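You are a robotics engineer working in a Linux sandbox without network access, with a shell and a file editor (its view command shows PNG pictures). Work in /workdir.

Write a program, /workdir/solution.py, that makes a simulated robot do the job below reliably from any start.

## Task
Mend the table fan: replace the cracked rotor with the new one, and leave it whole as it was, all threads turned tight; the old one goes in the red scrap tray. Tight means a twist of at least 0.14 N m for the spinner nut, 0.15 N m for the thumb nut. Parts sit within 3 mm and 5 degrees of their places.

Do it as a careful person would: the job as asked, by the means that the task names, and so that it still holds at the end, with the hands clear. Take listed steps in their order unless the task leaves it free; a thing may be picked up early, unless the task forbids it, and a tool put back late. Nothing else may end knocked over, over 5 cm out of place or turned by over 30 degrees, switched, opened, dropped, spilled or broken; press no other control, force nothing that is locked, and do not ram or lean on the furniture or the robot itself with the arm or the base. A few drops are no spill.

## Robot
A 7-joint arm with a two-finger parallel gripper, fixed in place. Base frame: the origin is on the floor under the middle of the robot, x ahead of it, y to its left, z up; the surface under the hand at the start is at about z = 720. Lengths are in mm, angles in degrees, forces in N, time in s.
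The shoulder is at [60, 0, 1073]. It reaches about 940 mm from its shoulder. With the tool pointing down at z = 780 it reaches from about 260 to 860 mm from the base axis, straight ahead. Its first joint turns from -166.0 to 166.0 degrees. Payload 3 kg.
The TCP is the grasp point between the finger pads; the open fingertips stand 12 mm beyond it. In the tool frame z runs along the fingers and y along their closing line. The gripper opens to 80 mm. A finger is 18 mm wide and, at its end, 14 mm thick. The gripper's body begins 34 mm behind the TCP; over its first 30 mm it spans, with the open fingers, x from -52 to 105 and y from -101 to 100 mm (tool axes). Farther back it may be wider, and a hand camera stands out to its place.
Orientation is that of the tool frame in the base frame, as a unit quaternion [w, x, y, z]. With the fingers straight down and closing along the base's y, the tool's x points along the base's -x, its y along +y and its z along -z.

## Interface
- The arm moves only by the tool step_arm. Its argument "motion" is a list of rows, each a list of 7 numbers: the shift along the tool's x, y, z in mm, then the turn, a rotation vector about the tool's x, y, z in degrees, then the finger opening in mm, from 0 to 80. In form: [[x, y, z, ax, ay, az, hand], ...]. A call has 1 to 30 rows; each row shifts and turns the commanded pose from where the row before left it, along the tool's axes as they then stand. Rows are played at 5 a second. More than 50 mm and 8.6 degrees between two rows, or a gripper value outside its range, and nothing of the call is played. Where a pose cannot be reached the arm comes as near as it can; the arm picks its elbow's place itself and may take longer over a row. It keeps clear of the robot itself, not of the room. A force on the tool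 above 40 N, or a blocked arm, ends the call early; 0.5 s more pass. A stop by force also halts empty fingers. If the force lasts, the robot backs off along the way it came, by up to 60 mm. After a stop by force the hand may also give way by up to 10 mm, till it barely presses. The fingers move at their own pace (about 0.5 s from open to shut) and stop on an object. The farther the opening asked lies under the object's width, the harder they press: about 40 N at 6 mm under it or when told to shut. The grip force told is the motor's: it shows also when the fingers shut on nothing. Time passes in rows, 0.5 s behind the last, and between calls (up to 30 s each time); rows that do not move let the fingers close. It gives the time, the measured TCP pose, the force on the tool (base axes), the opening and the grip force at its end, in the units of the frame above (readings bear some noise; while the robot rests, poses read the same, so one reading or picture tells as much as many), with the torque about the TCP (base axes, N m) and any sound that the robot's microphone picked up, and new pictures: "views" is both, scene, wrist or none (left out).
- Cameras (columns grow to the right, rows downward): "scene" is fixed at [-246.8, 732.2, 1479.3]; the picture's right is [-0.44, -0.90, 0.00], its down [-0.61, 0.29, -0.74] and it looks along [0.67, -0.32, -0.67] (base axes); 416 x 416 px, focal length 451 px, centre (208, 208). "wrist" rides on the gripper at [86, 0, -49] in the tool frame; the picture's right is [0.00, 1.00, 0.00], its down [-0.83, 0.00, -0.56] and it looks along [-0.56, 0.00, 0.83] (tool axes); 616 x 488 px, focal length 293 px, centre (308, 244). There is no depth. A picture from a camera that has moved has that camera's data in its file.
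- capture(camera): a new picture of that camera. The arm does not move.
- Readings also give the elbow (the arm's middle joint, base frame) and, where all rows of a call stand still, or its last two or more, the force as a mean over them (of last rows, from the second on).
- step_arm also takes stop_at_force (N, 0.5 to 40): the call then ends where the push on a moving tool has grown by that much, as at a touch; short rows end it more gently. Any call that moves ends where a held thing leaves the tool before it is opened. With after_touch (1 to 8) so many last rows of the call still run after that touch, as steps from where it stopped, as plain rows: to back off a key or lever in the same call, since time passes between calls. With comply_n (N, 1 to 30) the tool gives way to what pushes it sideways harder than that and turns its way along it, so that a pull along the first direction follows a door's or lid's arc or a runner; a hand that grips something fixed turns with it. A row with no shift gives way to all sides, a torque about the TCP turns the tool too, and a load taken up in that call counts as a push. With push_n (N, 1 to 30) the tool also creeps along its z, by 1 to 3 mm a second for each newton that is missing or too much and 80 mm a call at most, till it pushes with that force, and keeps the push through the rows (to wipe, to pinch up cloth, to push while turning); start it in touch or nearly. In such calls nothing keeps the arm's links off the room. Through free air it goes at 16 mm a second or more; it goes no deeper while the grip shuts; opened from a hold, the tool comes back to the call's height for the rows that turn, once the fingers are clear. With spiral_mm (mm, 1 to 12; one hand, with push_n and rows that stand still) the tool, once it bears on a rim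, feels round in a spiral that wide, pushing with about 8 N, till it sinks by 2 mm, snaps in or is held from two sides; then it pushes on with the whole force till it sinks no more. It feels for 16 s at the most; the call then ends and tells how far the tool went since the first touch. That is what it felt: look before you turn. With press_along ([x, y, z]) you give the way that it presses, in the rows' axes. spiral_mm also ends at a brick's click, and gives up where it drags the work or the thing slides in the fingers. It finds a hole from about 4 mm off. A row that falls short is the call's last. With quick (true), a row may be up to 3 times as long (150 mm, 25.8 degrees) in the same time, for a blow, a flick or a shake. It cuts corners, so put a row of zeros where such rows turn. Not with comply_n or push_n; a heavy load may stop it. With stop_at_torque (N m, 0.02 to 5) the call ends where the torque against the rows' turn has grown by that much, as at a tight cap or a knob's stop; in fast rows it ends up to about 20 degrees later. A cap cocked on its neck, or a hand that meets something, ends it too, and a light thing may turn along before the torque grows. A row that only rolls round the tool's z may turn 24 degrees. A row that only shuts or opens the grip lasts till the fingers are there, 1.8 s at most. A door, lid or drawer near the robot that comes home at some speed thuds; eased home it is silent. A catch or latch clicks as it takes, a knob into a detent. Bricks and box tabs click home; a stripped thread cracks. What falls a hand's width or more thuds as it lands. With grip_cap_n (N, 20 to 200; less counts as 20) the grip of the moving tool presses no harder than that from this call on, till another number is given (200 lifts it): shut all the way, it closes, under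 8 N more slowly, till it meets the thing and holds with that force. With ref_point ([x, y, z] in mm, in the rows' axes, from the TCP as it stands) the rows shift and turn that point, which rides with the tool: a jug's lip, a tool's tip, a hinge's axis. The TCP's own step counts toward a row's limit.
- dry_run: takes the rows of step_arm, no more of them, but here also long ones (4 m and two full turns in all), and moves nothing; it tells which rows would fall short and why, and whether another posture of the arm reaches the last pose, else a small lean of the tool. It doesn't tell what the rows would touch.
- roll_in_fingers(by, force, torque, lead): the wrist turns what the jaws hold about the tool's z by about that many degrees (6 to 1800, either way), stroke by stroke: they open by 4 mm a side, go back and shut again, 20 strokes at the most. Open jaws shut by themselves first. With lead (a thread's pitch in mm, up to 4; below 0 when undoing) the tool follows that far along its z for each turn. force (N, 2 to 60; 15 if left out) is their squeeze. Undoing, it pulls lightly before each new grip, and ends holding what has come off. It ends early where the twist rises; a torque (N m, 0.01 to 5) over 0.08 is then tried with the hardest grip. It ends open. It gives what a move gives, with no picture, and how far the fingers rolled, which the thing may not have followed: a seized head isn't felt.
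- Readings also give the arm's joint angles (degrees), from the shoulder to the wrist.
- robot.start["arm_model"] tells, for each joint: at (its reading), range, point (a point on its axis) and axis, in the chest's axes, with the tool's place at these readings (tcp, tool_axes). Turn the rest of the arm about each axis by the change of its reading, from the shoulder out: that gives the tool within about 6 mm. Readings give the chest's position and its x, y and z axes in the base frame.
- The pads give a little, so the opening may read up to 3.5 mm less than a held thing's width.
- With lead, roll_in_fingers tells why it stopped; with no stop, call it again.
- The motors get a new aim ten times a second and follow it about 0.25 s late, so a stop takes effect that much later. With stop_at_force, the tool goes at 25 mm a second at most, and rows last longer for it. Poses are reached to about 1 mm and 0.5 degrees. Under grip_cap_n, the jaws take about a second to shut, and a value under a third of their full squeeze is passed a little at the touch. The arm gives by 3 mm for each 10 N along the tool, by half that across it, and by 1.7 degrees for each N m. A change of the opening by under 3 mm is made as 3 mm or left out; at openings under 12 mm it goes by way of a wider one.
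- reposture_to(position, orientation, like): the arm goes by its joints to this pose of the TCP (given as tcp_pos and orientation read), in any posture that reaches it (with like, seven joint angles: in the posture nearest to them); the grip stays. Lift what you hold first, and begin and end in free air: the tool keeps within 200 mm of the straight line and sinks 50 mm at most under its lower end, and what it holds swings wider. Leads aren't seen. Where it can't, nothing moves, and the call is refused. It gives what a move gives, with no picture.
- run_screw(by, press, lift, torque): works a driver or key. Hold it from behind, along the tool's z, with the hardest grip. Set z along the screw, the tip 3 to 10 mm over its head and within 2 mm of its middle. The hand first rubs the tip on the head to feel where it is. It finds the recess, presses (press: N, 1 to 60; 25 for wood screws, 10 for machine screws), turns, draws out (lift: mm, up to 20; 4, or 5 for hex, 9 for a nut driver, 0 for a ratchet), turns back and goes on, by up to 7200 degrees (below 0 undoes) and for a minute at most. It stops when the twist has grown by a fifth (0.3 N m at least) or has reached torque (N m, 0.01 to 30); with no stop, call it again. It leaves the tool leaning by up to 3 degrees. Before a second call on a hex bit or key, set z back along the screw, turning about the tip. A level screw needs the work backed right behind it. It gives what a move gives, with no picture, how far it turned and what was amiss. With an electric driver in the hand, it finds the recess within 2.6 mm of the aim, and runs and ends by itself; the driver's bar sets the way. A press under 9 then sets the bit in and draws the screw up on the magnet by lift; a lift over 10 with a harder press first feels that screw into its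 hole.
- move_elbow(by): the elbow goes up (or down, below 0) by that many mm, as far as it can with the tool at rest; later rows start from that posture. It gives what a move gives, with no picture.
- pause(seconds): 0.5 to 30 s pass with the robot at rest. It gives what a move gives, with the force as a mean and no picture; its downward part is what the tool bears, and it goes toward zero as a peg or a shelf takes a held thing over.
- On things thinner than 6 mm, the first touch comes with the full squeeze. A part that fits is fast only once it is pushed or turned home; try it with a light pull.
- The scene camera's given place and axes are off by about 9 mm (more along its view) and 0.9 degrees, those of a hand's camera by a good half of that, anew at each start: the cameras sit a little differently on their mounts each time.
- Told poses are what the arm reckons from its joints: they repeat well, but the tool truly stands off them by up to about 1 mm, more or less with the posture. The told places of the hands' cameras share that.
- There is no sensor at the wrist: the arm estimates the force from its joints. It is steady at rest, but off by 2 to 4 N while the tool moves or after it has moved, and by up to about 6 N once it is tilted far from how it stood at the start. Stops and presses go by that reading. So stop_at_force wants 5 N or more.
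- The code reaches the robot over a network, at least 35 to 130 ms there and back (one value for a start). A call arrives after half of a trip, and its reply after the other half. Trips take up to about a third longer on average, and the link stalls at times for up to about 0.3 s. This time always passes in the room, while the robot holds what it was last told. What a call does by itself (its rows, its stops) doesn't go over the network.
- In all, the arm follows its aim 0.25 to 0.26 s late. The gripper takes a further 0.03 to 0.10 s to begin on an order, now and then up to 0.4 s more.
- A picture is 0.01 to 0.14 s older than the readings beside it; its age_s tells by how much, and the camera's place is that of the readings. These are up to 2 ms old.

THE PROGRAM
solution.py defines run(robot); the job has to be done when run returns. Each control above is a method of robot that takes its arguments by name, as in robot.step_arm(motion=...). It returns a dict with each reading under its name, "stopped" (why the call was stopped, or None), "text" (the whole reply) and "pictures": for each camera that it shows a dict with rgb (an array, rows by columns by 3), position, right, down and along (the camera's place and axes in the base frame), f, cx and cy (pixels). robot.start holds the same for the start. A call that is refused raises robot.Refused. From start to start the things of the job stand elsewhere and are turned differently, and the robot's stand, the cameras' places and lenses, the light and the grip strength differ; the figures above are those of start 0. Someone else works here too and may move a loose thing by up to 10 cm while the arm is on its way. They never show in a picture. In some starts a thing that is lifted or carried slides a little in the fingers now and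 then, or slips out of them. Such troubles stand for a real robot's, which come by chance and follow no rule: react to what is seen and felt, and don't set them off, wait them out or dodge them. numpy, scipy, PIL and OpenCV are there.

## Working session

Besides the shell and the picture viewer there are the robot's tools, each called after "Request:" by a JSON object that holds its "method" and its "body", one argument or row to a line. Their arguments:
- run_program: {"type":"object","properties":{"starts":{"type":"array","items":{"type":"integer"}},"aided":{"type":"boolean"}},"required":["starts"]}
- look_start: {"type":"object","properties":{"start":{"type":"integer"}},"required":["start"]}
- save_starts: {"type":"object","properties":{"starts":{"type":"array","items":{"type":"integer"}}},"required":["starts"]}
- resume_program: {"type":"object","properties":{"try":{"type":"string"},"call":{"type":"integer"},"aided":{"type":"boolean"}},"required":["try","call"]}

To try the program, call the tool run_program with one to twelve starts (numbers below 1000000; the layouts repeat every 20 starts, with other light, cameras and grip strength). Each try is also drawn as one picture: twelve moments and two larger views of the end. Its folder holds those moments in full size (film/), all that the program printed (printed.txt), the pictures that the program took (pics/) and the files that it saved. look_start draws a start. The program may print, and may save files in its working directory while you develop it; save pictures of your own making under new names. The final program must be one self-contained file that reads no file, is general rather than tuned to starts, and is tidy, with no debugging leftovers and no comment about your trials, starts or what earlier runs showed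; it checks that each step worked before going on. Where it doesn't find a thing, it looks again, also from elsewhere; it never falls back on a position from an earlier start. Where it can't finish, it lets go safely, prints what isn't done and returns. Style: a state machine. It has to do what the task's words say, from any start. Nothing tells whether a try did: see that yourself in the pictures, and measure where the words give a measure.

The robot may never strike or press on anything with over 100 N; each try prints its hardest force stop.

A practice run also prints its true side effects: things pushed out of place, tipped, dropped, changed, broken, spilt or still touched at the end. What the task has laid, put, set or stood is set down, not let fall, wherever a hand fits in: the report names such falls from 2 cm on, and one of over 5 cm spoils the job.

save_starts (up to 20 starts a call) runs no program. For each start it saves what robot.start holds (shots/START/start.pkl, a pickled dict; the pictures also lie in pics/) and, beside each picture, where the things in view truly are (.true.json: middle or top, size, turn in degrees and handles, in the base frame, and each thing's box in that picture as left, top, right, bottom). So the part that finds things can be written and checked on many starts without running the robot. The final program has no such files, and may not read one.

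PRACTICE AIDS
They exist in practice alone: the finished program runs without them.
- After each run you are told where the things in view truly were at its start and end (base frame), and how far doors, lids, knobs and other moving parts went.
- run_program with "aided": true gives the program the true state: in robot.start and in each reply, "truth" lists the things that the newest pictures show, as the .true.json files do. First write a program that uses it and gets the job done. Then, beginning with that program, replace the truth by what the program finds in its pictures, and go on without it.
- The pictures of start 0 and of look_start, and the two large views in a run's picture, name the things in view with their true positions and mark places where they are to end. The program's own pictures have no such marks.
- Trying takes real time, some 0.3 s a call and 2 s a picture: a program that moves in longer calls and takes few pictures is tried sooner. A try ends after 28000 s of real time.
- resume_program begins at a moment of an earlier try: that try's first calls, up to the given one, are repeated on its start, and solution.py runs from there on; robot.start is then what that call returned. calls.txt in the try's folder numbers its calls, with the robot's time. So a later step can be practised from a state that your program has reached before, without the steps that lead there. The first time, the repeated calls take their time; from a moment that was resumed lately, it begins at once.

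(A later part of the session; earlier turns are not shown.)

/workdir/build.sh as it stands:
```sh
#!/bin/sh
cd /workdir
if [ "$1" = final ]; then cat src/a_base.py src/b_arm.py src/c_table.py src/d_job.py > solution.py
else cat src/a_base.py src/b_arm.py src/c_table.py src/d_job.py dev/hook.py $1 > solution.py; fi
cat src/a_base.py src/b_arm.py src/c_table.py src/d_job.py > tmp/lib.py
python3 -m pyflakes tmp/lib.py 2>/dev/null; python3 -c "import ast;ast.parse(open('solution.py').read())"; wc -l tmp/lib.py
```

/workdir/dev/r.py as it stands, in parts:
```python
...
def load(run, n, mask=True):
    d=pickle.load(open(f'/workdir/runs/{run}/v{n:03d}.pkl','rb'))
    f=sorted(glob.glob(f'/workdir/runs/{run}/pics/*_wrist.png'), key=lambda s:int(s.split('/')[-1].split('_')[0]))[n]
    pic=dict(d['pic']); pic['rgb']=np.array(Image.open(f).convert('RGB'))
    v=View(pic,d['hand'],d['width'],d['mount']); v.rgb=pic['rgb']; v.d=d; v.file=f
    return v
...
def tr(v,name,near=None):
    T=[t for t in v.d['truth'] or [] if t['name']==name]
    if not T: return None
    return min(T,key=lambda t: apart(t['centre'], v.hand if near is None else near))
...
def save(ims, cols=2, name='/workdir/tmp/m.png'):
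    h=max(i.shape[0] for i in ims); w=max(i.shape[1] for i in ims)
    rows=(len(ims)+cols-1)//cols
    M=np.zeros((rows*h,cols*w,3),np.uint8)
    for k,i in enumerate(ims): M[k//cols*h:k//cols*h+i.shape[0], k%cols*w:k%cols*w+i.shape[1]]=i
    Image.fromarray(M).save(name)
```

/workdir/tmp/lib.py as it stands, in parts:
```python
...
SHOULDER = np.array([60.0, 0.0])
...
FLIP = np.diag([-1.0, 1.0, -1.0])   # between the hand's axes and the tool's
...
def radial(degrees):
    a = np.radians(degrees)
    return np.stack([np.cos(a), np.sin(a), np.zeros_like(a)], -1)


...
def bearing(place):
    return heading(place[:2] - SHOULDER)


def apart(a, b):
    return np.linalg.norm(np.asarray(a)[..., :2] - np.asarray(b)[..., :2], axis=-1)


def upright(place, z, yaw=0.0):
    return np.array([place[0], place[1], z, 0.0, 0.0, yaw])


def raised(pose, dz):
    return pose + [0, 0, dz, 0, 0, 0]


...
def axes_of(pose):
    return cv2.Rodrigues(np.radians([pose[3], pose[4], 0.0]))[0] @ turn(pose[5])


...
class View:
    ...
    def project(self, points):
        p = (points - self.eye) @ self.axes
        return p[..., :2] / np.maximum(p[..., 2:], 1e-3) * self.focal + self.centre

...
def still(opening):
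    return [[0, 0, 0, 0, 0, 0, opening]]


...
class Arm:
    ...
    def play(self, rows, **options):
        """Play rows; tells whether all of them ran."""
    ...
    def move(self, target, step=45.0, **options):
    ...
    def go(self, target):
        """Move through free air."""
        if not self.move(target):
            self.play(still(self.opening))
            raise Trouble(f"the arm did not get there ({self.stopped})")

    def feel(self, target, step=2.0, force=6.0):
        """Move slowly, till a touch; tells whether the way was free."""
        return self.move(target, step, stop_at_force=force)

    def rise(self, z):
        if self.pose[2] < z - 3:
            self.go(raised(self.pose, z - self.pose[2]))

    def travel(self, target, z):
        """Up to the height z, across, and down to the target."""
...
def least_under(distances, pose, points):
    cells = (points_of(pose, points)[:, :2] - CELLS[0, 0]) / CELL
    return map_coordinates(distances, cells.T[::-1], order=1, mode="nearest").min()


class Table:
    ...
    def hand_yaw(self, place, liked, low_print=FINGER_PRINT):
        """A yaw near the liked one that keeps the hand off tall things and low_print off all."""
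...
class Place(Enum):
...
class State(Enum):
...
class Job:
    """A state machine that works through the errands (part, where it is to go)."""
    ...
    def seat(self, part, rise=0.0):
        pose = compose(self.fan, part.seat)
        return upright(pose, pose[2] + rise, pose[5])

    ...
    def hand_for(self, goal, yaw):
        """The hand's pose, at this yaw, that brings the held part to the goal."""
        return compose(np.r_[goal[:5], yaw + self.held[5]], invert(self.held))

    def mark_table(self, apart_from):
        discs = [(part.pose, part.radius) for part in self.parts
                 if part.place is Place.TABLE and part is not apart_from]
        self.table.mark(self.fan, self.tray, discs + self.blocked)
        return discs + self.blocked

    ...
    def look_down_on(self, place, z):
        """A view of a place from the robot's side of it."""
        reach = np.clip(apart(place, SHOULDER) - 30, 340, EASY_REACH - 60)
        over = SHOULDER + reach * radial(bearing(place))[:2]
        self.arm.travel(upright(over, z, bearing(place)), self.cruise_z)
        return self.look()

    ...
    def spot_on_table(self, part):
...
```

View /workdir/tmp/m.png

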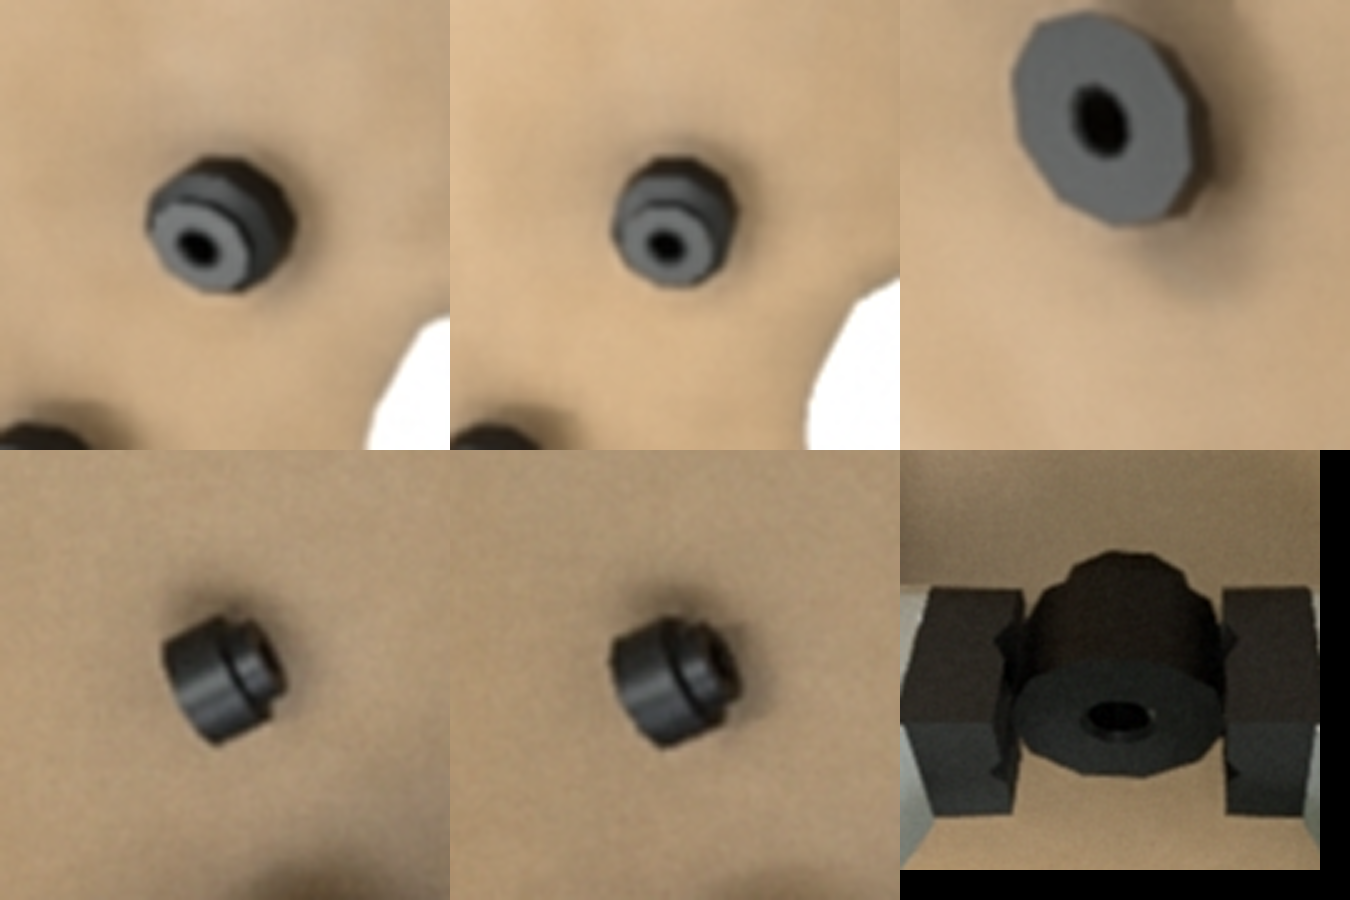

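```bash
cd /workdir; ls runs/013_start9/film; python3 - <<'E'
from PIL import Image
import glob
fs=sorted(glob.glob('runs/013_start9/film/*.png'))
for f in fs: print(f, Image.open(f).size)
im=Image.open('start0/pics/000_scene.png'); print(im.size)
E
```

```text
00_0s.png
01_32s.png
02_60s.png
03_82s.png
04_120s.png
05_160s.png
06_200s.png
07_259s.png
08_336s.png
09_395s.png
10_503s.png
11_594s.png
runs/013_start9/film/00_0s.png (640, 400)
runs/013_start9/film/01_32s.png (640, 400)
runs/013_start9/film/02_60s.png (640, 400)
runs/013_start9/film/03_82s.png (640, 400)
runs/013_start9/film/04_120s.png (640, 400)
runs/013_start9/film/05_160s.png (640, 400)
runs/013_start9/film/06_200s.png (640, 400)
runs/013_start9/film/07_259s.png (640, 400)
runs/013_start9/film/08_336s.png (640, 400)
runs/013_start9/film/09_395s.png (640, 400)
runs/013_start9/film/10_503s.png (640, 400)
runs/013_start9/film/11_594s.png (640, 400)
(416, 416)
```

View /workdir/runs/013_start9/film.png

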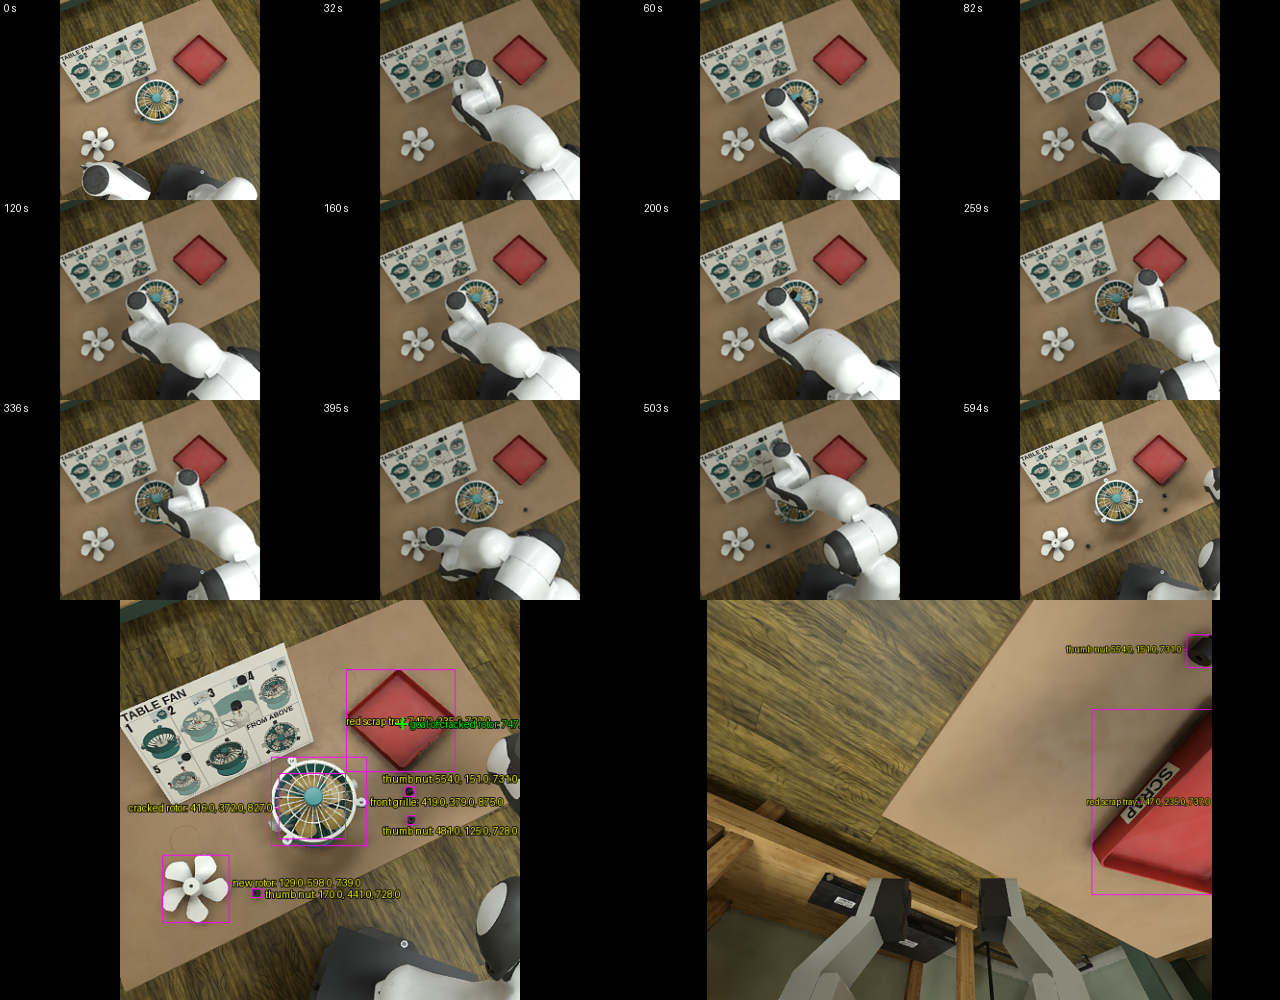

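```bash
cd /workdir/dev; cat > q1.py <<'E'
from r import *
ims=[]
def crop(run,n,name,half=45,s=5):
    v=load(run,n); t=tr(v,name); c=t['centre']; p=v.project(np.array(c,float)); x,y=int(p[0]),int(p[1])
    x=np.clip(x,half,616-half); y=np.clip(y,half,488-half)
    rgb=(255*(v.rgb/255.)**0.6).astype(np.uint8)
    im=cv2.resize(rgb[y-half:y+half,x-half:x+half],None,fx=s,fy=s,interpolation=cv2.INTER_CUBIC)
    print(run,n,p,t, v.eye)
    return im
ims+=[crop('013_start206',116,'spinner nut',75,3),crop('013_start206',118,'spinner nut'),crop('013_start206',107,'spinner nut',75,3)]
import os
last=max(int(f[1:4]) for f in os.listdir('/workdir/runs/013_start13') if f.endswith('.pkl'))
for n in range(last-16,last+1):
    v=load('013_start13',n); t=tr(v,'spinner nut')
    if t and t['tilt']>20 and len(ims)<6: ims.append(crop('013_start13',n,'spinner nut'))
save(ims,3)
E
python3 q1.py
```

```text
013_start206 116 [313.8 397.4] {'name': 'spinner nut', 'centre': [250.0, 715.0, 786.0], 'size': [32.0, 32.0, 19.0], 'yaw': 80.0, 'tilt': 0, 'foot_top_z': [776.0, 796.0]} [320.5 751.9 829.8]
013_start206 118 [311.6 245.8] {'name': 'spinner nut', 'centre': [249.0, 714.0, 729.0], 'size': [32.0, 32.0, 19.0], 'yaw': 80.0, 'tilt': 0, 'foot_top_z': [720.0, 739.0]} [319.3 750.9 847.0]
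013_start206 107 [310.5 270.9] {'name': 'spinner nut', 'centre': [482.0, 371.0, 863.0], 'size': [32.0, 32.0, 19.0], 'yaw': 174.0, 'tilt': 0, 'foot_top_z': [854.0, 873.0]} [478.4 291.6 961.6]
013_start13 104 [285.5 261.1] {'name': 'spinner nut', 'centre': [431.0, 423.0, 795.0], 'size': [32.0, 32.0, 19.0], 'yaw': 136.0, 'tilt': 86, 'foot_top_z': [774.0, 816.0]} [417.6 280.4 979.1]
013_start13 105 [334.5 288.4] {'name': 'spinner nut', 'centre': [431.0, 423.0, 795.0], 'size': [32.0, 32.0, 19.0], 'yaw': 136.0, 'tilt': 86, 'foot_top_z': [774.0, 816.0]} [332.0 282.5 977.2]
013_start13 106 [163.0 263.2] {'name': 'spinner nut', 'centre': [431.0, 423.0, 795.0], 'size': [32.0, 32.0, 19.0], 'yaw': 136.0, 'tilt': 86, 'foot_top_z': [774.0, 816.0]} [260.3 355.3 978.9]
```

View /workdir/tmp/m.png

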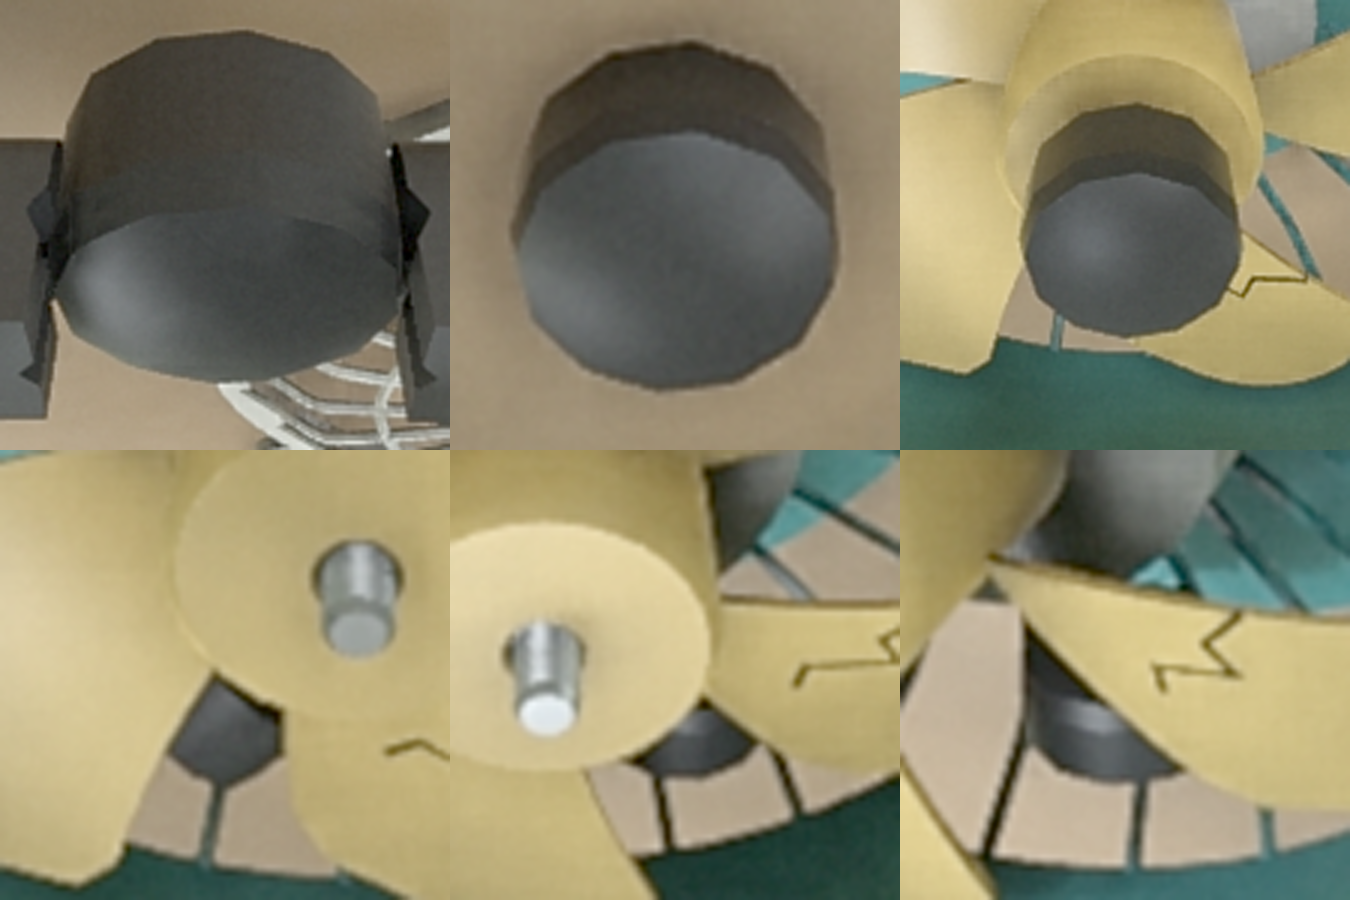

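```bash
cd /workdir; cp -r src src_013; cat > dev/drop2.py <<'E'

# ---- experiment (practice only): where do nuts land that leave the fingers on the way; how far can the hand lean
_rng = np.random.default_rng()
def _rows(arm, target, step=45.0):
    got = []
    play, arm.play = arm.play, lambda rows, **k: got.extend(rows)
    arm.move(target, step); del arm.play
    return np.array(got)
def _nuts(arm): return [t for t in arm.reply.get('truth') or [] if t['name'] == 'thumb nut']
def _set_down(self):
    part, arm = self.part, self.arm
    spot, yaw = self.spot_on_table(part)
    home = arm.pose.copy(); over = self.hand_for(raised(spot, self.cruise_z + self.held[2] - spot[2]), yaw)
    back = _rng.random() < 0.5
    if back: arm.go(over)
    rows = _rows(arm, home if back else over)
    k = _rng.integers(0, len(rows)); rows[k:, 6] = part.width + 4
    a, b = (over, home) if back else (home, over)
    at = a + (b - a) * min(1, (k + 0.0) / len(rows))
    arm.carried_width = None
    arm.play(rows); arm.opening = 60.0
    self.arm.robot.pause(seconds=1.0)
    arm.play(still(60.0), views='scene') if False else None
    known = [self.seat(n) for n in self.nuts if n.place is Place.FAN] + [n.pose for n in self.nuts if n.place is Place.TABLE]
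    t = None
    for near, h in ((at, 100), (b, 100), (a, 100), (at, 250)):
        self.look_down_on(near, self.cruise_z + h)
        T = [t for t in _nuts(arm) if all(apart(t['centre'], q) > 6 for q in known)]
        if T: t = T[0]; break
    if t:
        c = np.array(t['centre'], float); n0 = _PIC[0] + 1
        for aside in (0, 60, -60):
            self.look_down_on(c + aside * radial(bearing(c) + 90), self.cruise_z + (60 if c[2] > 800 else 0))
        print('DROP', 'back' if back else 'off', f'row {k}/{len(rows)} r_at {apart(at, self.fan):.0f} -> r {apart(c, self.fan):.0f} z {c[2]:.0f} tilt {t["tilt"]} moved {apart(c, at):.0f} pics {n0}')
        part.pose = upright(c, c[2] - 8)
    else:
        print('DROP', 'back' if back else 'off', f'row {k}/{len(rows)} r_at {apart(at, self.fan):.0f} LOST'); part.pose = upright(at, 720)
    part.place = Place.TABLE
    return State.CHOOSE
Job.set_down = _set_down
def _lean(place, z, yaw, lean): return np.r_[place[:2], z, lean * radial(yaw + 90)[:2], yaw]
def _lean_test(self):
    arm = self.arm
    self.mark_table(None)
    spot = upright(self.table.spot(115), self.table_z)
    prints = np.array([[x, y, 0] for x in (-150, -75, 0, 75, 150, 225, 300) for y in (-100, 0, 100)], float)
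    yaw = self.table.hand_yaw(spot, bearing(spot) + 90, prints)
    print('SPOT reach', round(apart(spot, SHOULDER)), 'yaw-bearing', round(yaw - bearing(spot)), 'to_any', least_under(self.table.to_any, spot, np.zeros((1, 3))).round(), 'tall gap', least_under(self.table.to_tall, upright(spot, 0, yaw), prints).round())
    arm.opening = 30.0
    arm.travel(upright(spot, self.table_z + 70, yaw), self.cruise_z)
    out = []
    for lean in (0, -20, -26, -32, 0, 45, 52, 60):
        ok = arm.feel(_lean(spot, self.table_z + 55, yaw, lean), 5, 15)
        if not ok: out.append(f'{lean}: STOP {arm.stopped[:60]}'); break
        if lean or not out:
            arm.feel(_lean(spot, self.table_z + 5, yaw, lean), 2, 6); arm.play(still(30.0))
            out.append(f'{lean}: z{arm.pose[2] - self.table_z:.1f} ({(arm.stopped or "")[:0]}tip {12 * np.cos(np.radians(lean)) + 9 * abs(np.sin(np.radians(lean))):.1f})')
            arm.feel(_lean(spot, self.table_z + 55, yaw, lean), 5, 30)
    print('LEAN', '; '.join(out))
    arm.feel(_lean(spot, self.table_z + 80, yaw, 0), 5, 15)
    with open('dry.txt', 'w') as f:
        b = bearing(spot)
        for reach in (340, 420, 500, 600, 700, 760):
            for dy in (-90, -45, 0, 45, 90, 135, 165):
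                p = SHOULDER + reach * radial(b)[:2]; y = b + dy; rows = []; here = arm.pose
                for there in (_lean(p, self.table_z + 80, y, 0), _lean(p, self.table_z + 18, y, 0), _lean(p, self.table_z + 18, y, -22), _lean(p, self.table_z + 18, y, 0), _lean(p, self.table_z + 18, y, 50)):
                    n = int(max(1, abs(there[5] - here[5]) // 60 + 1))
                    poses = np.linspace(here, there, n + 1)
                    for h, t in zip(poses, poses[1:]):
                        tool = axes_of(h) @ FLIP
                        rows.append(np.r_[(t - h)[:3] @ tool, Rotation.from_matrix(tool.T @ axes_of(t) @ FLIP).as_rotvec(degrees=True), 30].tolist())
                    here = there
                try: r = arm.robot.dry_run(motion=rows)['text']
                except Exception as e: r = 'EXC ' + str(e)
                print(reach, dy, len(rows), r[:260].replace('\n', ' | '), file=f)
    arm.rise(self.cruise_z)
_choose = Job.choose
def _end_choose(self):
    s = _choose(self)
    if self.errands and self.part is self.grille:
        try: _lean_test(self)
        except Trouble as e: print('lean test', e)
        return State.DONE
    return s
Job.choose = _end_choose
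MOST_SETBACKS = 2
E
./build.sh dev/drop2.py
```

```text
1466 tmp/lib.py
```

Request:
{"method": "run_program", "body": {
  "starts": [0,1,2,3,4,5,6,8,10,11,14,15],
  "aided": true
}}

```text
start 0: the program ran to its end; ended at 523 s after 251 calls; force stops 0; side effects: none; picture: runs/014_start0/film.png
truly, at the start (base frame, mm): new rotor middle [298.0, 677.0, 739.0], turned -166.0 degrees; front grille middle [493.0, 450.0, 875.0], turned -45.0 degrees; spinner nut middle [484.0, 442.0, 856.0], turned -45.0 degrees; thumb nut middle [565.0, 523.0, 867.0], turned -45.0 degrees; thumb nut middle [374.0, 471.0, 867.0], turned -45.0 degrees; thumb nut middle [514.0, 332.0, 867.0], turned -45.0 degrees; cracked rotor middle [489.0, 443.0, 827.0], turned -45.0 degrees; fan scrap top [699.0, 227.0, 724.0], turned -81.0 degrees; teal table fan middle [493.0, 450.0, 794.0], turned -45.0 degrees
truly, at the end (base frame, mm): new rotor middle [298.0, 677.0, 739.0], turned -166.0 degrees; front grille middle [494.0, 450.0, 875.0], turned -45.0 degrees; spinner nut middle [486.0, 441.0, 856.0], turned -44.0 degrees; thumb nut middle [276.0, 508.0, 728.0], turned -111.0 degrees; cracked rotor middle [490.0, 443.0, 827.0], turned -45.0 degrees; fan scrap top [699.0, 227.0, 724.0], turned -81.0 degrees
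DROP off row 2/4 r_at 198 -> r 217 z 728 tilt 0 moved 19 pics 25
DROP off row 5/9 r_at 142 -> r 166 z 728 tilt 0 moved 27 pics 43
DROP back row 6/9 r_at 99 -> r 273 z 731 tilt 90 moved 185 pics 61
SPOT reach 710 yaw-bearing 145 to_any 147.0 tall gap 268.0
LEAN 0: z12.1 (tip 12.0); -20: z14.4 (tip 14.4); -26: z14.6 (tip 14.7); -32: z45.7 (tip 14.9); 45: z14.5 (tip 14.8); 52: z14.2 (tip 14.5); 60: z22.1 (tip 13.8)

start 1: the program ran to its end; ended at 510 s after 250 calls; force stops 0; side effects: none; picture: runs/014_start1/film.png
truly, at the start (base frame, mm): new rotor middle [32.0, 552.0, 739.0], turned 84.0 degrees; front grille middle [351.0, 379.0, 875.0], turned -45.0 degrees; spinner nut middle [343.0, 371.0, 856.0], turned -45.0 degrees; thumb nut middle [424.0, 452.0, 867.0], turned -45.0 degrees; thumb nut middle [233.0, 401.0, 867.0], turned -45.0 degrees; thumb nut middle [372.0, 261.0, 867.0], turned -45.0 degrees; cracked rotor middle [347.0, 373.0, 827.0], turned -45.0 degrees; fan scrap top [594.0, 158.0, 724.0], turned -40.0 degrees; teal table fan middle [351.0, 380.0, 794.0], turned -45.0 degrees; leaflet middle [503.0, 585.0, 853.0], turned -50.0 degrees
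truly, at the end (base frame, mm): new rotor middle [32.0, 552.0, 739.0], turned 84.0 degrees; front grille middle [350.0, 380.0, 875.0], turned -45.0 degrees; spinner nut middle [342.0, 372.0, 856.0], turned -45.0 degrees; thumb nut middle [215.0, 475.0, 728.0], turned -62.0 degrees; thumb nut middle [235.0, 506.0, 728.0], turned -167.0 degrees; cracked rotor middle [347.0, 373.0, 827.0], turned -45.0 degrees; fan scrap top [594.0, 158.0, 724.0], turned -40.0 degrees; leaflet middle [503.0, 585.0, 853.0], turned -50.0 degrees
DROP back row 3/6 r_at 172 -> r 163 z 728 tilt 0 moved 11 pics 25
DROP back row 1/8 r_at 203 -> r 171 z 728 tilt 0 moved 31 pics 43
DROP off row 1/8 r_at 86 -> r 251 z 731 tilt 58 moved 187 pics 61
SPOT reach 755 yaw-bearing 90 to_any 140.0 tall gap 6.0
LEAN 0: z12.3 (tip 12.0); -20: z14.8 (tip 14.4); -26: z15.3 (tip 14.7); -32: z15.2 (tip 14.9); 45: z15.0 (tip 14.8); 52: z14.6 (tip 14.5); 60: z22.3 (tip 13.8)

start 2: the program ran to its end; ended at 530 s after 250 calls; force stops 0; side effects: none; picture: runs/014_start2/film.png
truly, at the start (base frame, mm): new rotor middle [247.0, 701.0, 739.0], turned -89.0 degrees; front grille middle [528.0, 485.0, 875.0], turned -45.0 degrees; spinner nut middle [520.0, 477.0, 856.0], turned -45.0 degrees; thumb nut middle [600.0, 558.0, 867.0], turned -45.0 degrees; thumb nut middle [410.0, 507.0, 867.0], turned -45.0 degrees; thumb nut middle [549.0, 367.0, 867.0], turned -45.0 degrees; cracked rotor middle [524.0, 479.0, 827.0], turned -45.0 degrees; fan scrap top [725.0, 246.0, 724.0], turned -53.0 degrees
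truly, at the end (base frame, mm): new rotor middle [247.0, 701.0, 739.0], turned -89.0 degrees; front grille middle [527.0, 485.0, 875.0], turned -45.0 degrees; thumb nut middle [513.0, 610.0, 728.0], turned -122.0 degrees; thumb nut middle [282.0, 541.0, 728.0], turned -81.0 degrees; thumb nut middle [469.0, 517.0, 881.0], turned -146.0 degrees; cracked rotor middle [523.0, 478.0, 827.0], turned -45.0 degrees; fan scrap top [725.0, 246.0, 724.0], turned -53.0 degrees; red scrap tray middle [725.0, 246.0, 737.0], turned -53.0 degrees
DROP off row 3/4 r_at 217 -> r 245 z 728 tilt 0 moved 28 pics 26
DROP back row 5/10 r_at 66 -> r 64 z 882 tilt 45 moved 7 pics 44
DROP off row 2/6 r_at 122 -> r 134 z 728 tilt 0 moved 22 pics 62
SPOT reach 745 yaw-bearing 35 to_any 121.0 tall gap 228.0
LEAN 0: z11.9 (tip 12.0); -20: z14.4 (tip 14.4); -26: z14.6 (tip 14.7); -32: z14.6 (tip 14.9); 45: z41.4 (tip 14.8); 52: z37.1 (tip 14.5); 60: z34.3 (tip 13.8)

start 3: the program ran to its end; ended at 534 s after 253 calls; force stops 0; side effects: fan nut3 on the floor; picture: runs/014_start3/film.png
truly, at the start (base frame, mm): new rotor middle [328.0, 637.0, 739.0], turned 143.0 degrees; front grille middle [493.0, 450.0, 875.0], turned -45.0 degrees; spinner nut middle [484.0, 442.0, 856.0], turned -45.0 degrees; thumb nut middle [565.0, 523.0, 867.0], turned -45.0 degrees; thumb nut middle [374.0, 471.0, 867.0], turned -45.0 degrees; thumb nut middle [514.0, 332.0, 867.0], turned -45.0 degrees; cracked rotor middle [489.0, 443.0, 827.0], turned -45.0 degrees; fan scrap top [696.0, 252.0, 724.0], turned -16.0 degrees
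truly, at the end (base frame, mm): new rotor middle [328.0, 637.0, 739.0], turned 143.0 degrees; front grille middle [492.0, 451.0, 875.0], turned -44.0 degrees; thumb nut middle [268.0, 509.0, 728.0], turned -131.0 degrees; cracked rotor middle [489.0, 444.0, 827.0], turned -45.0 degrees
DROP off row 2/4 r_at 198 -> r 225 z 728 tilt 0 moved 27 pics 26
DROP back row 7/9 r_at 77 -> r 1103 z 11 tilt 90 moved 1030 pics 44
DROP back row 7/10 r_at 87 -> r 478 z 731 tilt 90 moved 392 pics 62
SPOT reach 676 yaw-bearing 155 to_any 147.0 tall gap 151.0
LEAN 0: z12.3 (tip 12.0); -20: z14.6 (tip 14.4); -26: z15.1 (tip 14.7); -32: z15.3 (tip 14.9); 45: z15.0 (tip 14.8); 52: z14.5 (tip 14.5); 60: z22.4 (tip 13.8)

start 4: the program ran to its end; ended at 512 s after 253 calls; force stops 0; side effects: fan nut3 on the floor; picture: runs/014_start4/film.png
truly, at the start (base frame, mm): new rotor middle [268.0, 703.0, 739.0], turned -10.0 degrees; front grille middle [457.0, 485.0, 875.0], turned -45.0 degrees; spinner nut middle [449.0, 477.0, 856.0], turned -45.0 degrees; thumb nut middle [530.0, 558.0, 867.0], turned -45.0 degrees; thumb nut middle [339.0, 507.0, 867.0], turned -45.0 degrees; thumb nut middle [479.0, 367.0, 867.0], turned -45.0 degrees; cracked rotor middle [453.0, 479.0, 827.0], turned -45.0 degrees; fan scrap top [714.0, 284.0, 724.0], turned -31.0 degrees; teal table fan middle [458.0, 486.0, 794.0], turned -45.0 degrees
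truly, at the end (base frame, mm): new rotor middle [268.0, 703.0, 739.0], turned -10.0 degrees; front grille middle [456.0, 486.0, 875.0], turned -44.0 degrees; spinner nut middle [449.0, 477.0, 856.0], turned -44.0 degrees; thumb nut middle [263.0, 546.0, 728.0], turned -82.0 degrees; thumb nut middle [-909.0, 591.0, 11.0], turned 149.0 degrees; cracked rotor middle [453.0, 479.0, 827.0], turned -44.0 degrees
DROP back row 1/4 r_at 241 -> r 200 z 728 tilt 0 moved 41 pics 25
DROP back row 1/8 r_at 239 -> r 197 z 728 tilt 0 moved 46 pics 43
DROP back row 3/8 r_at 162 -> r 145 z 728 tilt 0 moved 20 pics 62
SPOT reach 745 yaw-bearing 145 to_any 148.0 tall gap 169.0
LEAN 0: z12.6 (tip 12.0); -20: z40.5 (tip 14.4); -26: z35.9 (tip 14.7); -32: z33.7 (tip 14.9); 45: z15.3 (tip 14.8); 52: z14.8 (tip 14.5); 60: z22.8 (tip 13.8)

start 5: the program ran to its end; ended at 537 s after 250 calls; force stops 0; side effects: fan nut2 on the floor; picture: runs/014_start5/film.png
truly, at the start (base frame, mm): new rotor middle [227.0, 594.0, 739.0], turned 32.0 degrees; front grille middle [422.0, 450.0, 875.0], turned -45.0 degrees; spinner nut middle [414.0, 442.0, 856.0], turned -45.0 degrees; thumb nut middle [494.0, 523.0, 867.0], turned -45.0 degrees; thumb nut middle [304.0, 471.0, 867.0], turned -45.0 degrees; thumb nut middle [443.0, 332.0, 867.0], turned -45.0 degrees; cracked rotor middle [418.0, 443.0, 827.0], turned -45.0 degrees; fan scrap top [705.0, 272.0, 724.0], turned -22.0 degrees
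truly, at the end (base frame, mm): new rotor middle [227.0, 594.0, 739.0], turned 32.0 degrees; front grille middle [419.0, 449.0, 875.0], turned -45.0 degrees; spinner nut middle [412.0, 441.0, 856.0], turned -45.0 degrees; thumb nut middle [496.0, 289.0, 728.0], turned -113.0 degrees; thumb nut middle [471.0, 262.0, 728.0], turned -128.0 degrees; cracked rotor middle [416.0, 442.0, 827.0], turned -45.0 degrees; fan scrap top [705.0, 272.0, 724.0], turned -22.0 degrees
DROP back row 7/8 r_at 85 -> r 313 z 11 tilt 90 moved 313 pics 26
DROP off row 1/4 r_at 156 -> r 188 z 728 tilt 0 moved 33 pics 44
DROP back row 2/8 r_at 198 -> r 174 z 728 tilt 0 moved 27 pics 62
SPOT reach 696 yaw-bearing 125 to_any 145.0 tall gap 169.0
LEAN 0: z11.9 (tip 12.0); -20: z14.1 (tip 14.4); -26: z14.5 (tip 14.7); -32: z15.0 (tip 14.9); 45: z14.8 (tip 14.8); 52: z14.3 (tip 14.5); 60: z22.2 (tip 13.8)

start 6: the program ran to its end; ended at 497 s after 249 calls; force stops 0; side effects: none; picture: runs/014_start6/film.png
truly, at the start (base frame, mm): new rotor middle [377.0, 619.0, 739.0], turned 19.0 degrees; front grille middle [493.0, 379.0, 875.0], turned -45.0 degrees; spinner nut middle [484.0, 371.0, 856.0], turned -45.0 degrees; thumb nut middle [565.0, 452.0, 867.0], turned -45.0 degrees; thumb nut middle [374.0, 401.0, 867.0], turned -45.0 degrees; thumb nut middle [514.0, 261.0, 867.0], turned -45.0 degrees; cracked rotor middle [489.0, 373.0, 827.0], turned -45.0 degrees; fan scrap top [727.0, 155.0, 724.0], turned -75.0 degrees; teal table fan middle [493.0, 380.0, 794.0], turned -45.0 degrees
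truly, at the end (base frame, mm): new rotor middle [377.0, 619.0, 739.0], turned 19.0 degrees; front grille middle [492.0, 380.0, 875.0], turned -45.0 degrees; thumb nut middle [587.0, 210.0, 731.0], turned 145.0 degrees; thumb nut middle [413.0, 319.0, 870.0], turned -160.0 degrees; thumb nut middle [531.0, 193.0, 728.0], turned -123.0 degrees; cracked rotor middle [489.0, 372.0, 827.0], turned -45.0 degrees; fan scrap top [727.0, 155.0, 724.0], turned -75.0 degrees; teal table fan middle [492.0, 379.0, 794.0], turned -45.0 degrees
DROP off row 2/8 r_at 78 -> r 89 z 871 tilt 56 moved 15 pics 25
DROP off row 1/3 r_at 158 -> r 184 z 728 tilt 0 moved 26 pics 43
DROP off row 5/8 r_at 150 -> r 192 z 731 tilt 90 moved 43 pics 61
SPOT reach 562 yaw-bearing 45 to_any 144.0 tall gap 74.0
LEAN 0: z12.0 (tip 12.0); -20: z14.1 (tip 14.4); -26: z14.6 (tip 14.7); -32: z14.7 (tip 14.9); 45: z14.5 (tip 14.8); 52: z13.9 (tip 14.5); 60: z21.9 (tip 13.8)

start 8: the program ran to its end; ended at 515 s after 254 calls; force stops 0; side effects: none; picture: runs/014_start8/film.png
truly, at the start (base frame, mm): new rotor middle [245.0, 678.0, 739.0], turned -51.0 degrees; front grille middle [457.0, 485.0, 875.0], turned -45.0 degrees; spinner nut middle [449.0, 477.0, 856.0], turned -45.0 degrees; thumb nut middle [530.0, 558.0, 867.0], turned -45.0 degrees; thumb nut middle [339.0, 507.0, 867.0], turned -45.0 degrees; thumb nut middle [479.0, 367.0, 867.0], turned -45.0 degrees; cracked rotor middle [453.0, 479.0, 827.0], turned -45.0 degrees; fan scrap top [621.0, 274.0, 724.0], turned -52.0 degrees; red scrap tray middle [621.0, 274.0, 737.0], turned -52.0 degrees
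truly, at the end (base frame, mm): new rotor middle [245.0, 678.0, 739.0], turned -51.0 degrees; front grille middle [454.0, 485.0, 875.0], turned -44.0 degrees; spinner nut middle [446.0, 476.0, 856.0], turned -44.0 degrees; thumb nut middle [205.0, 547.0, 728.0], turned -132.0 degrees; thumb nut middle [251.0, 519.0, 728.0], turned 178.0 degrees; thumb nut middle [460.0, 381.0, 869.0], turned -96.0 degrees; cracked rotor middle [450.0, 478.0, 827.0], turned -44.0 degrees; fan scrap top [621.0, 274.0, 724.0], turned -52.0 degrees; red scrap tray middle [621.0, 274.0, 737.0], turned -52.0 degrees
DROP off row 12/19 r_at 194 -> r 199 z 728 tilt 0 moved 5 pics 25
DROP back row 7/8 r_at 86 -> r 96 z 869 tilt 0 moved 20 pics 43
DROP back row 0/8 r_at 276 -> r 252 z 728 tilt 0 moved 25 pics 61
SPOT reach 671 yaw-bearing 35 to_any 141.0 tall gap 223.0
LEAN 0: z12.0 (tip 12.0); -20: z14.4 (tip 14.4); -26: z14.5 (tip 14.7); -32: z14.8 (tip 14.9); 45: z49.5 (tip 14.8); 52: z44.5 (tip 14.5); 60: z32.2 (tip 13.8)

start 10: the program ran to its end; ended at 522 s after 252 calls; force stops 0; side effects: fan nut2 on the floor; picture: runs/014_start10/film.png
truly, at the start (base frame, mm): new rotor middle [142.0, 575.0, 739.0], turned 137.0 degrees; front grille middle [386.0, 415.0, 875.0], turned -45.0 degrees; spinner nut middle [378.0, 407.0, 856.0], turned -45.0 degrees; thumb nut middle [459.0, 487.0, 867.0], turned -45.0 degrees; thumb nut middle [268.0, 436.0, 867.0], turned -45.0 degrees; thumb nut middle [408.0, 296.0, 867.0], turned -45.0 degrees; cracked rotor middle [383.0, 408.0, 827.0], turned -45.0 degrees; fan scrap top [658.0, 204.0, 724.0], turned -47.0 degrees; teal table fan middle [387.0, 415.0, 794.0], turned -45.0 degrees
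truly, at the end (base frame, mm): new rotor middle [142.0, 575.0, 739.0], turned 137.0 degrees; front grille middle [386.0, 413.0, 875.0], turned -44.0 degrees; spinner nut middle [379.0, 405.0, 856.0], turned -44.0 degrees; thumb nut middle [456.0, 561.0, 731.0], turned -122.0 degrees; thumb nut middle [463.0, 141.0, 728.0], turned -102.0 degrees; cracked rotor middle [383.0, 406.0, 827.0], turned -45.0 degrees; fan scrap top [658.0, 204.0, 724.0], turned -47.0 degrees
DROP off row 3/8 r_at 89 -> r 472 z 11 tilt 90 moved 410 pics 25
DROP back row 0/4 r_at 279 -> r 278 z 728 tilt 0 moved 2 pics 43
DROP off row 1/10 r_at 95 -> r 174 z 731 tilt 90 moved 115 pics 61
SPOT reach 704 yaw-bearing 115 to_any 146.0 tall gap 229.0
LEAN 0: z12.7 (tip 12.0); -20: z15.0 (tip 14.4); -26: z15.2 (tip 14.7); -32: z15.5 (tip 14.9); 45: z15.2 (tip 14.8); 52: z14.8 (tip 14.5); 60: z22.9 (tip 13.8)

start 11: the program ran to its end; ended at 511 s after 250 calls; force stops 0; side effects: fan nut2 on the floor; picture: runs/014_start11/film.png
truly, at the start (base frame, mm): new rotor middle [121.0, 519.0, 739.0], turned 172.0 degrees; front grille middle [351.0, 379.0, 875.0], turned -45.0 degrees; spinner nut middle [343.0, 371.0, 856.0], turned -45.0 degrees; thumb nut middle [424.0, 452.0, 867.0], turned -45.0 degrees; thumb nut middle [233.0, 401.0, 867.0], turned -45.0 degrees; thumb nut middle [372.0, 261.0, 867.0], turned -45.0 degrees; cracked rotor middle [347.0, 373.0, 827.0], turned -45.0 degrees; fan scrap top [620.0, 232.0, 724.0], turned -53.0 degrees; teal table fan middle [351.0, 380.0, 794.0], turned -45.0 degrees
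truly, at the end (base frame, mm): new rotor middle [121.0, 519.0, 739.0], turned 172.0 degrees; front grille middle [350.0, 379.0, 875.0], turned -45.0 degrees; spinner nut middle [342.0, 371.0, 856.0], turned -45.0 degrees; thumb nut middle [425.0, 112.0, 728.0], turned -108.0 degrees; cracked rotor middle [346.0, 372.0, 827.0], turned -45.0 degrees
DROP back row 6/8 r_at 76 -> r 1157 z 11 tilt 90 moved 1203 pics 25
DROP off row 3/4 r_at 239 -> r 272 z 728 tilt 0 moved 34 pics 43
DROP back row 6/9 r_at 114 -> r 190 z 731 tilt 90 moved 220 pics 61
SPOT reach 655 yaw-bearing 115 to_any 147.0 tall gap 165.0
LEAN 0: z12.0 (tip 12.0); -20: z14.5 (tip 14.4); -26: z14.6 (tip 14.7); -32: z14.8 (tip 14.9); 45: z14.7 (tip 14.8); 52: z14.2 (tip 14.5); 60: z22.4 (tip 13.8)

start 14: the program ran to its end; ended at 514 s after 249 calls; force stops 0; side effects: fan nut3 on the floor; picture: runs/014_start14/film.png
truly, at the start (base frame, mm): new rotor middle [106.0, 613.0, 739.0], turned 74.0 degrees; front grille middle [386.0, 415.0, 875.0], turned -45.0 degrees; spinner nut middle [378.0, 407.0, 856.0], turned -45.0 degrees; thumb nut middle [459.0, 487.0, 867.0], turned -45.0 degrees; thumb nut middle [268.0, 436.0, 867.0], turned -45.0 degrees; thumb nut middle [408.0, 296.0, 867.0], turned -45.0 degrees; cracked rotor middle [383.0, 408.0, 827.0], turned -45.0 degrees; fan scrap top [582.0, 165.0, 724.0], turned -34.0 degrees; red scrap tray middle [582.0, 165.0, 737.0], turned -34.0 degrees; teal table fan middle [387.0, 415.0, 794.0], turned -45.0 degrees
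truly, at the end (base frame, mm): new rotor middle [106.0, 613.0, 739.0], turned 74.0 degrees; front grille middle [385.0, 415.0, 875.0], turned -44.0 degrees; spinner nut middle [377.0, 406.0, 856.0], turned -44.0 degrees; thumb nut middle [346.0, 565.0, 731.0], turned 79.0 degrees; thumb nut middle [266.0, 590.0, 728.0], turned -126.0 degrees; cracked rotor middle [382.0, 408.0, 827.0], turned -45.0 degrees; fan scrap top [582.0, 165.0, 724.0], turned -34.0 degrees; red scrap tray middle [582.0, 165.0, 737.0], turned -34.0 degrees; teal table fan middle [386.0, 415.0, 794.0], turned -44.0 degrees; leaflet middle [524.0, 738.0, 853.0], turned -54.0 degrees
DROP off row 3/5 r_at 193 -> r 214 z 728 tilt 0 moved 25 pics 25
DROP off row 10/12 r_at 193 -> r 855 z 11 tilt 90 moved 1026 pics 43
DROP back row 6/8 r_at 73 -> r 161 z 731 tilt 90 moved 91 pics 61
SPOT reach 749 yaw-bearing 90 to_any 142.0 tall gap 0.0
LEAN 0: z11.7 (tip 12.0); -20: z14.3 (tip 14.4); -26: z14.4 (tip 14.7); -32: z14.6 (tip 14.9); 45: z26.1 (tip 14.8); 52: z44.9 (tip 14.5); 60: STOP stopped in row 1: the arm was blocked; the commanded pose is

start 15: the program ran to its end; ended at 518 s after 254 calls; force stops 0; side effects: fan nut2 on the floor; picture: runs/014_start15/film.png
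truly, at the start (base frame, mm): new rotor middle [266.0, 572.0, 739.0], turned -134.0 degrees; front grille middle [422.0, 379.0, 875.0], turned -45.0 degrees; spinner nut middle [414.0, 371.0, 856.0], turned -45.0 degrees; thumb nut middle [494.0, 452.0, 867.0], turned -45.0 degrees; thumb nut middle [304.0, 401.0, 867.0], turned -45.0 degrees; thumb nut middle [443.0, 261.0, 867.0], turned -45.0 degrees; cracked rotor middle [418.0, 373.0, 827.0], turned -45.0 degrees; fan scrap top [621.0, 142.0, 724.0], turned -15.0 degrees; teal table fan middle [422.0, 380.0, 794.0], turned -45.0 degrees
truly, at the end (base frame, mm): new rotor middle [266.0, 572.0, 739.0], turned -134.0 degrees; front grille middle [421.0, 379.0, 875.0], turned -45.0 degrees; thumb nut middle [216.0, 460.0, 728.0], turned -133.0 degrees; thumb nut middle [-833.0, 408.0, 11.0], turned 78.0 degrees; cracked rotor middle [418.0, 372.0, 827.0], turned -45.0 degrees
DROP off row 0/4 r_at 114 -> r 1246 z 11 tilt 90 moved 1136 pics 25
DROP back row 3/8 r_at 157 -> r 131 z 728 tilt 0 moved 28 pics 43
DROP back row 1/8 r_at 237 -> r 216 z 728 tilt 0 moved 23 pics 61
SPOT reach 606 yaw-bearing 145 to_any 147.0 tall gap 219.0
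LEAN 0: z12.5 (tip 12.0); -20: z14.8 (tip 14.4); -26: z15.0 (tip 14.7); -32: z15.0 (tip 14.9); 45: z15.0 (tip 14.8); 52: z14.4 (tip 14.5); 60: z22.6 (tip 13.8)
```

```bash
cd /workdir; for s in 0 2 4 8 14; do echo == $s; tail -34 runs/014_start$s/log.txt | grep -E "STOP" | cut -c1-200 | grep -v " 73[2-6]\.[0-9] " ; done; cut -c1-230 runs/014_start6/dry.txt
```

```text
== 0
  #202 512s 26rf [ 65.4 710.2 742.2  48.6 -34.7 234.5] F [-0.7 -2.6  0.8] Tz0.21 w29.7 ff0.1 T(485 442 b855 y-45 t0) STOP stopped in row 19: the force on the tool changed by as much as was asked; t
== 2
== 4
  #204 504s 25rf [ 35.0 745.6 742.9  50.3 -32.8 237.0] F [ 0.0 -2.7 -4.4] Tz0.29 w29.9 ff0.1 T(448 477 b855 y-44 t0) STOP stopped in row 19: the force on the tool changed by as much as was asked; t
== 8
== 14
  #195 495s 25rf [705.6 395.4 746.7 -37.7 -24.3 121.0] F [2.5 5.0 1.6] Tz-0.42 w29.7 ff0.1 T(377 406 b855 y-44 t0) STOP stopped in row 23: the arm was blocked (forearm on something outside); the 
  #199 502s 26rf [706.3 389.9 765.1 -44.0 -27.1 120.3] F [-0.5  2.1  2.0] Tz-0.01 w29.7 ff0.1 T(377 406 b855 y-44 t0) STOP stopped in row 14: the arm was blocked (forearm on something outside); the 
  #202 505s 1rf [705.5 389.3 783.3 -47.1 -28.8 120.7] F [0.8 4.1 2.5] Tz-0.28 w29.7 ff0.1 T(377 406 b855 y-44 t0) STOP stopped in row 1: the arm was blocked; the commanded pose is now the measur
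340 -90 7 would fall short: row 5 (row 5: the arm would meet the robot's body; short by 0.0 mm and 6.0 degrees; another posture of the arm reaches the last pose)
340 -45 6 every row is in reach
340 0 5 every row is in reach
340 45 5 every row is in reach
340 90 5 every row is in reach
340 135 6 every row is in reach
340 165 7 every row is in reach
420 -90 7 every row is in reach
420 -45 6 every row is in reach
420 0 5 every row is in reach
420 45 5 every row is in reach
420 90 5 every row is in reach
420 135 6 every row is in reach
420 165 7 every row is in reach
500 -90 7 every row is in reach
500 -45 6 every row is in reach
500 0 5 every row is in reach
500 45 5 every row is in reach
500 90 5 every row is in reach
500 135 6 every row is in reach
500 165 7 every row is in reach
600 -90 7 every row is in reach
600 -45 6 every row is in reach
600 0 5 every row is in reach
600 45 5 every row is in reach
600 90 5 every row is in reach
600 135 6 every row is in reach
600 165 7 every row is in reach
700 -90 7 every row is in reach
700 -45 6 would fall short: row 6 (row 6: the arm is stretched; short by 1.0 mm and 15.0 degrees; no clear posture reaches the last pose from here; it does with the tool turned by [23.0, -9.0, -16.0] degrees about the base axes)
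700 0 5 would fall short: row 5 (row 5: the arm is stretched; short by 1.0 mm and 24.0 degrees; no clear posture reaches the last pose from here)
700 45 5 would fall short: row 5 (row 5: the arm is stretched; short by 0.0 mm and 15.0 degrees; no clear posture reaches the last pose from here; it does with the tool turned by [25.0, 1.0, 16.0] degrees about the base axes)
700 90 5 every row is in reach
700 135 6 every row is in reach
700 165 7 every row is in reach
760 -90 7 every row is in reach
760 -45 6 would fall short: row 6 (row 6: the arm is stretched; short by 1.0 mm and 36.0 degrees; no clear posture reaches the last pose from here)
760 0 5 would fall short: row 5 (row 5: the arm is stretched; short by 1.0 mm and 39.0 degrees; no clear posture reaches the last pose from here)
760 45 5 would fall short: row 5 (row 5: the arm is stretched; short by 1.0 mm and 36.0 degrees; no clear posture reaches the last pose from here)
760 90 5 every row is in reach
760 135 6 would fall short: row 4 (row 4: the arm is stretched; short by 2.0 mm and 7.0 degrees; another posture of the arm reaches the last pose)
760 165 7 would fall short: row 5, 6 (row 5: the arm is stretched; short by 2.0 mm and 11.0 degrees; another posture of the arm reaches the last pose)
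```

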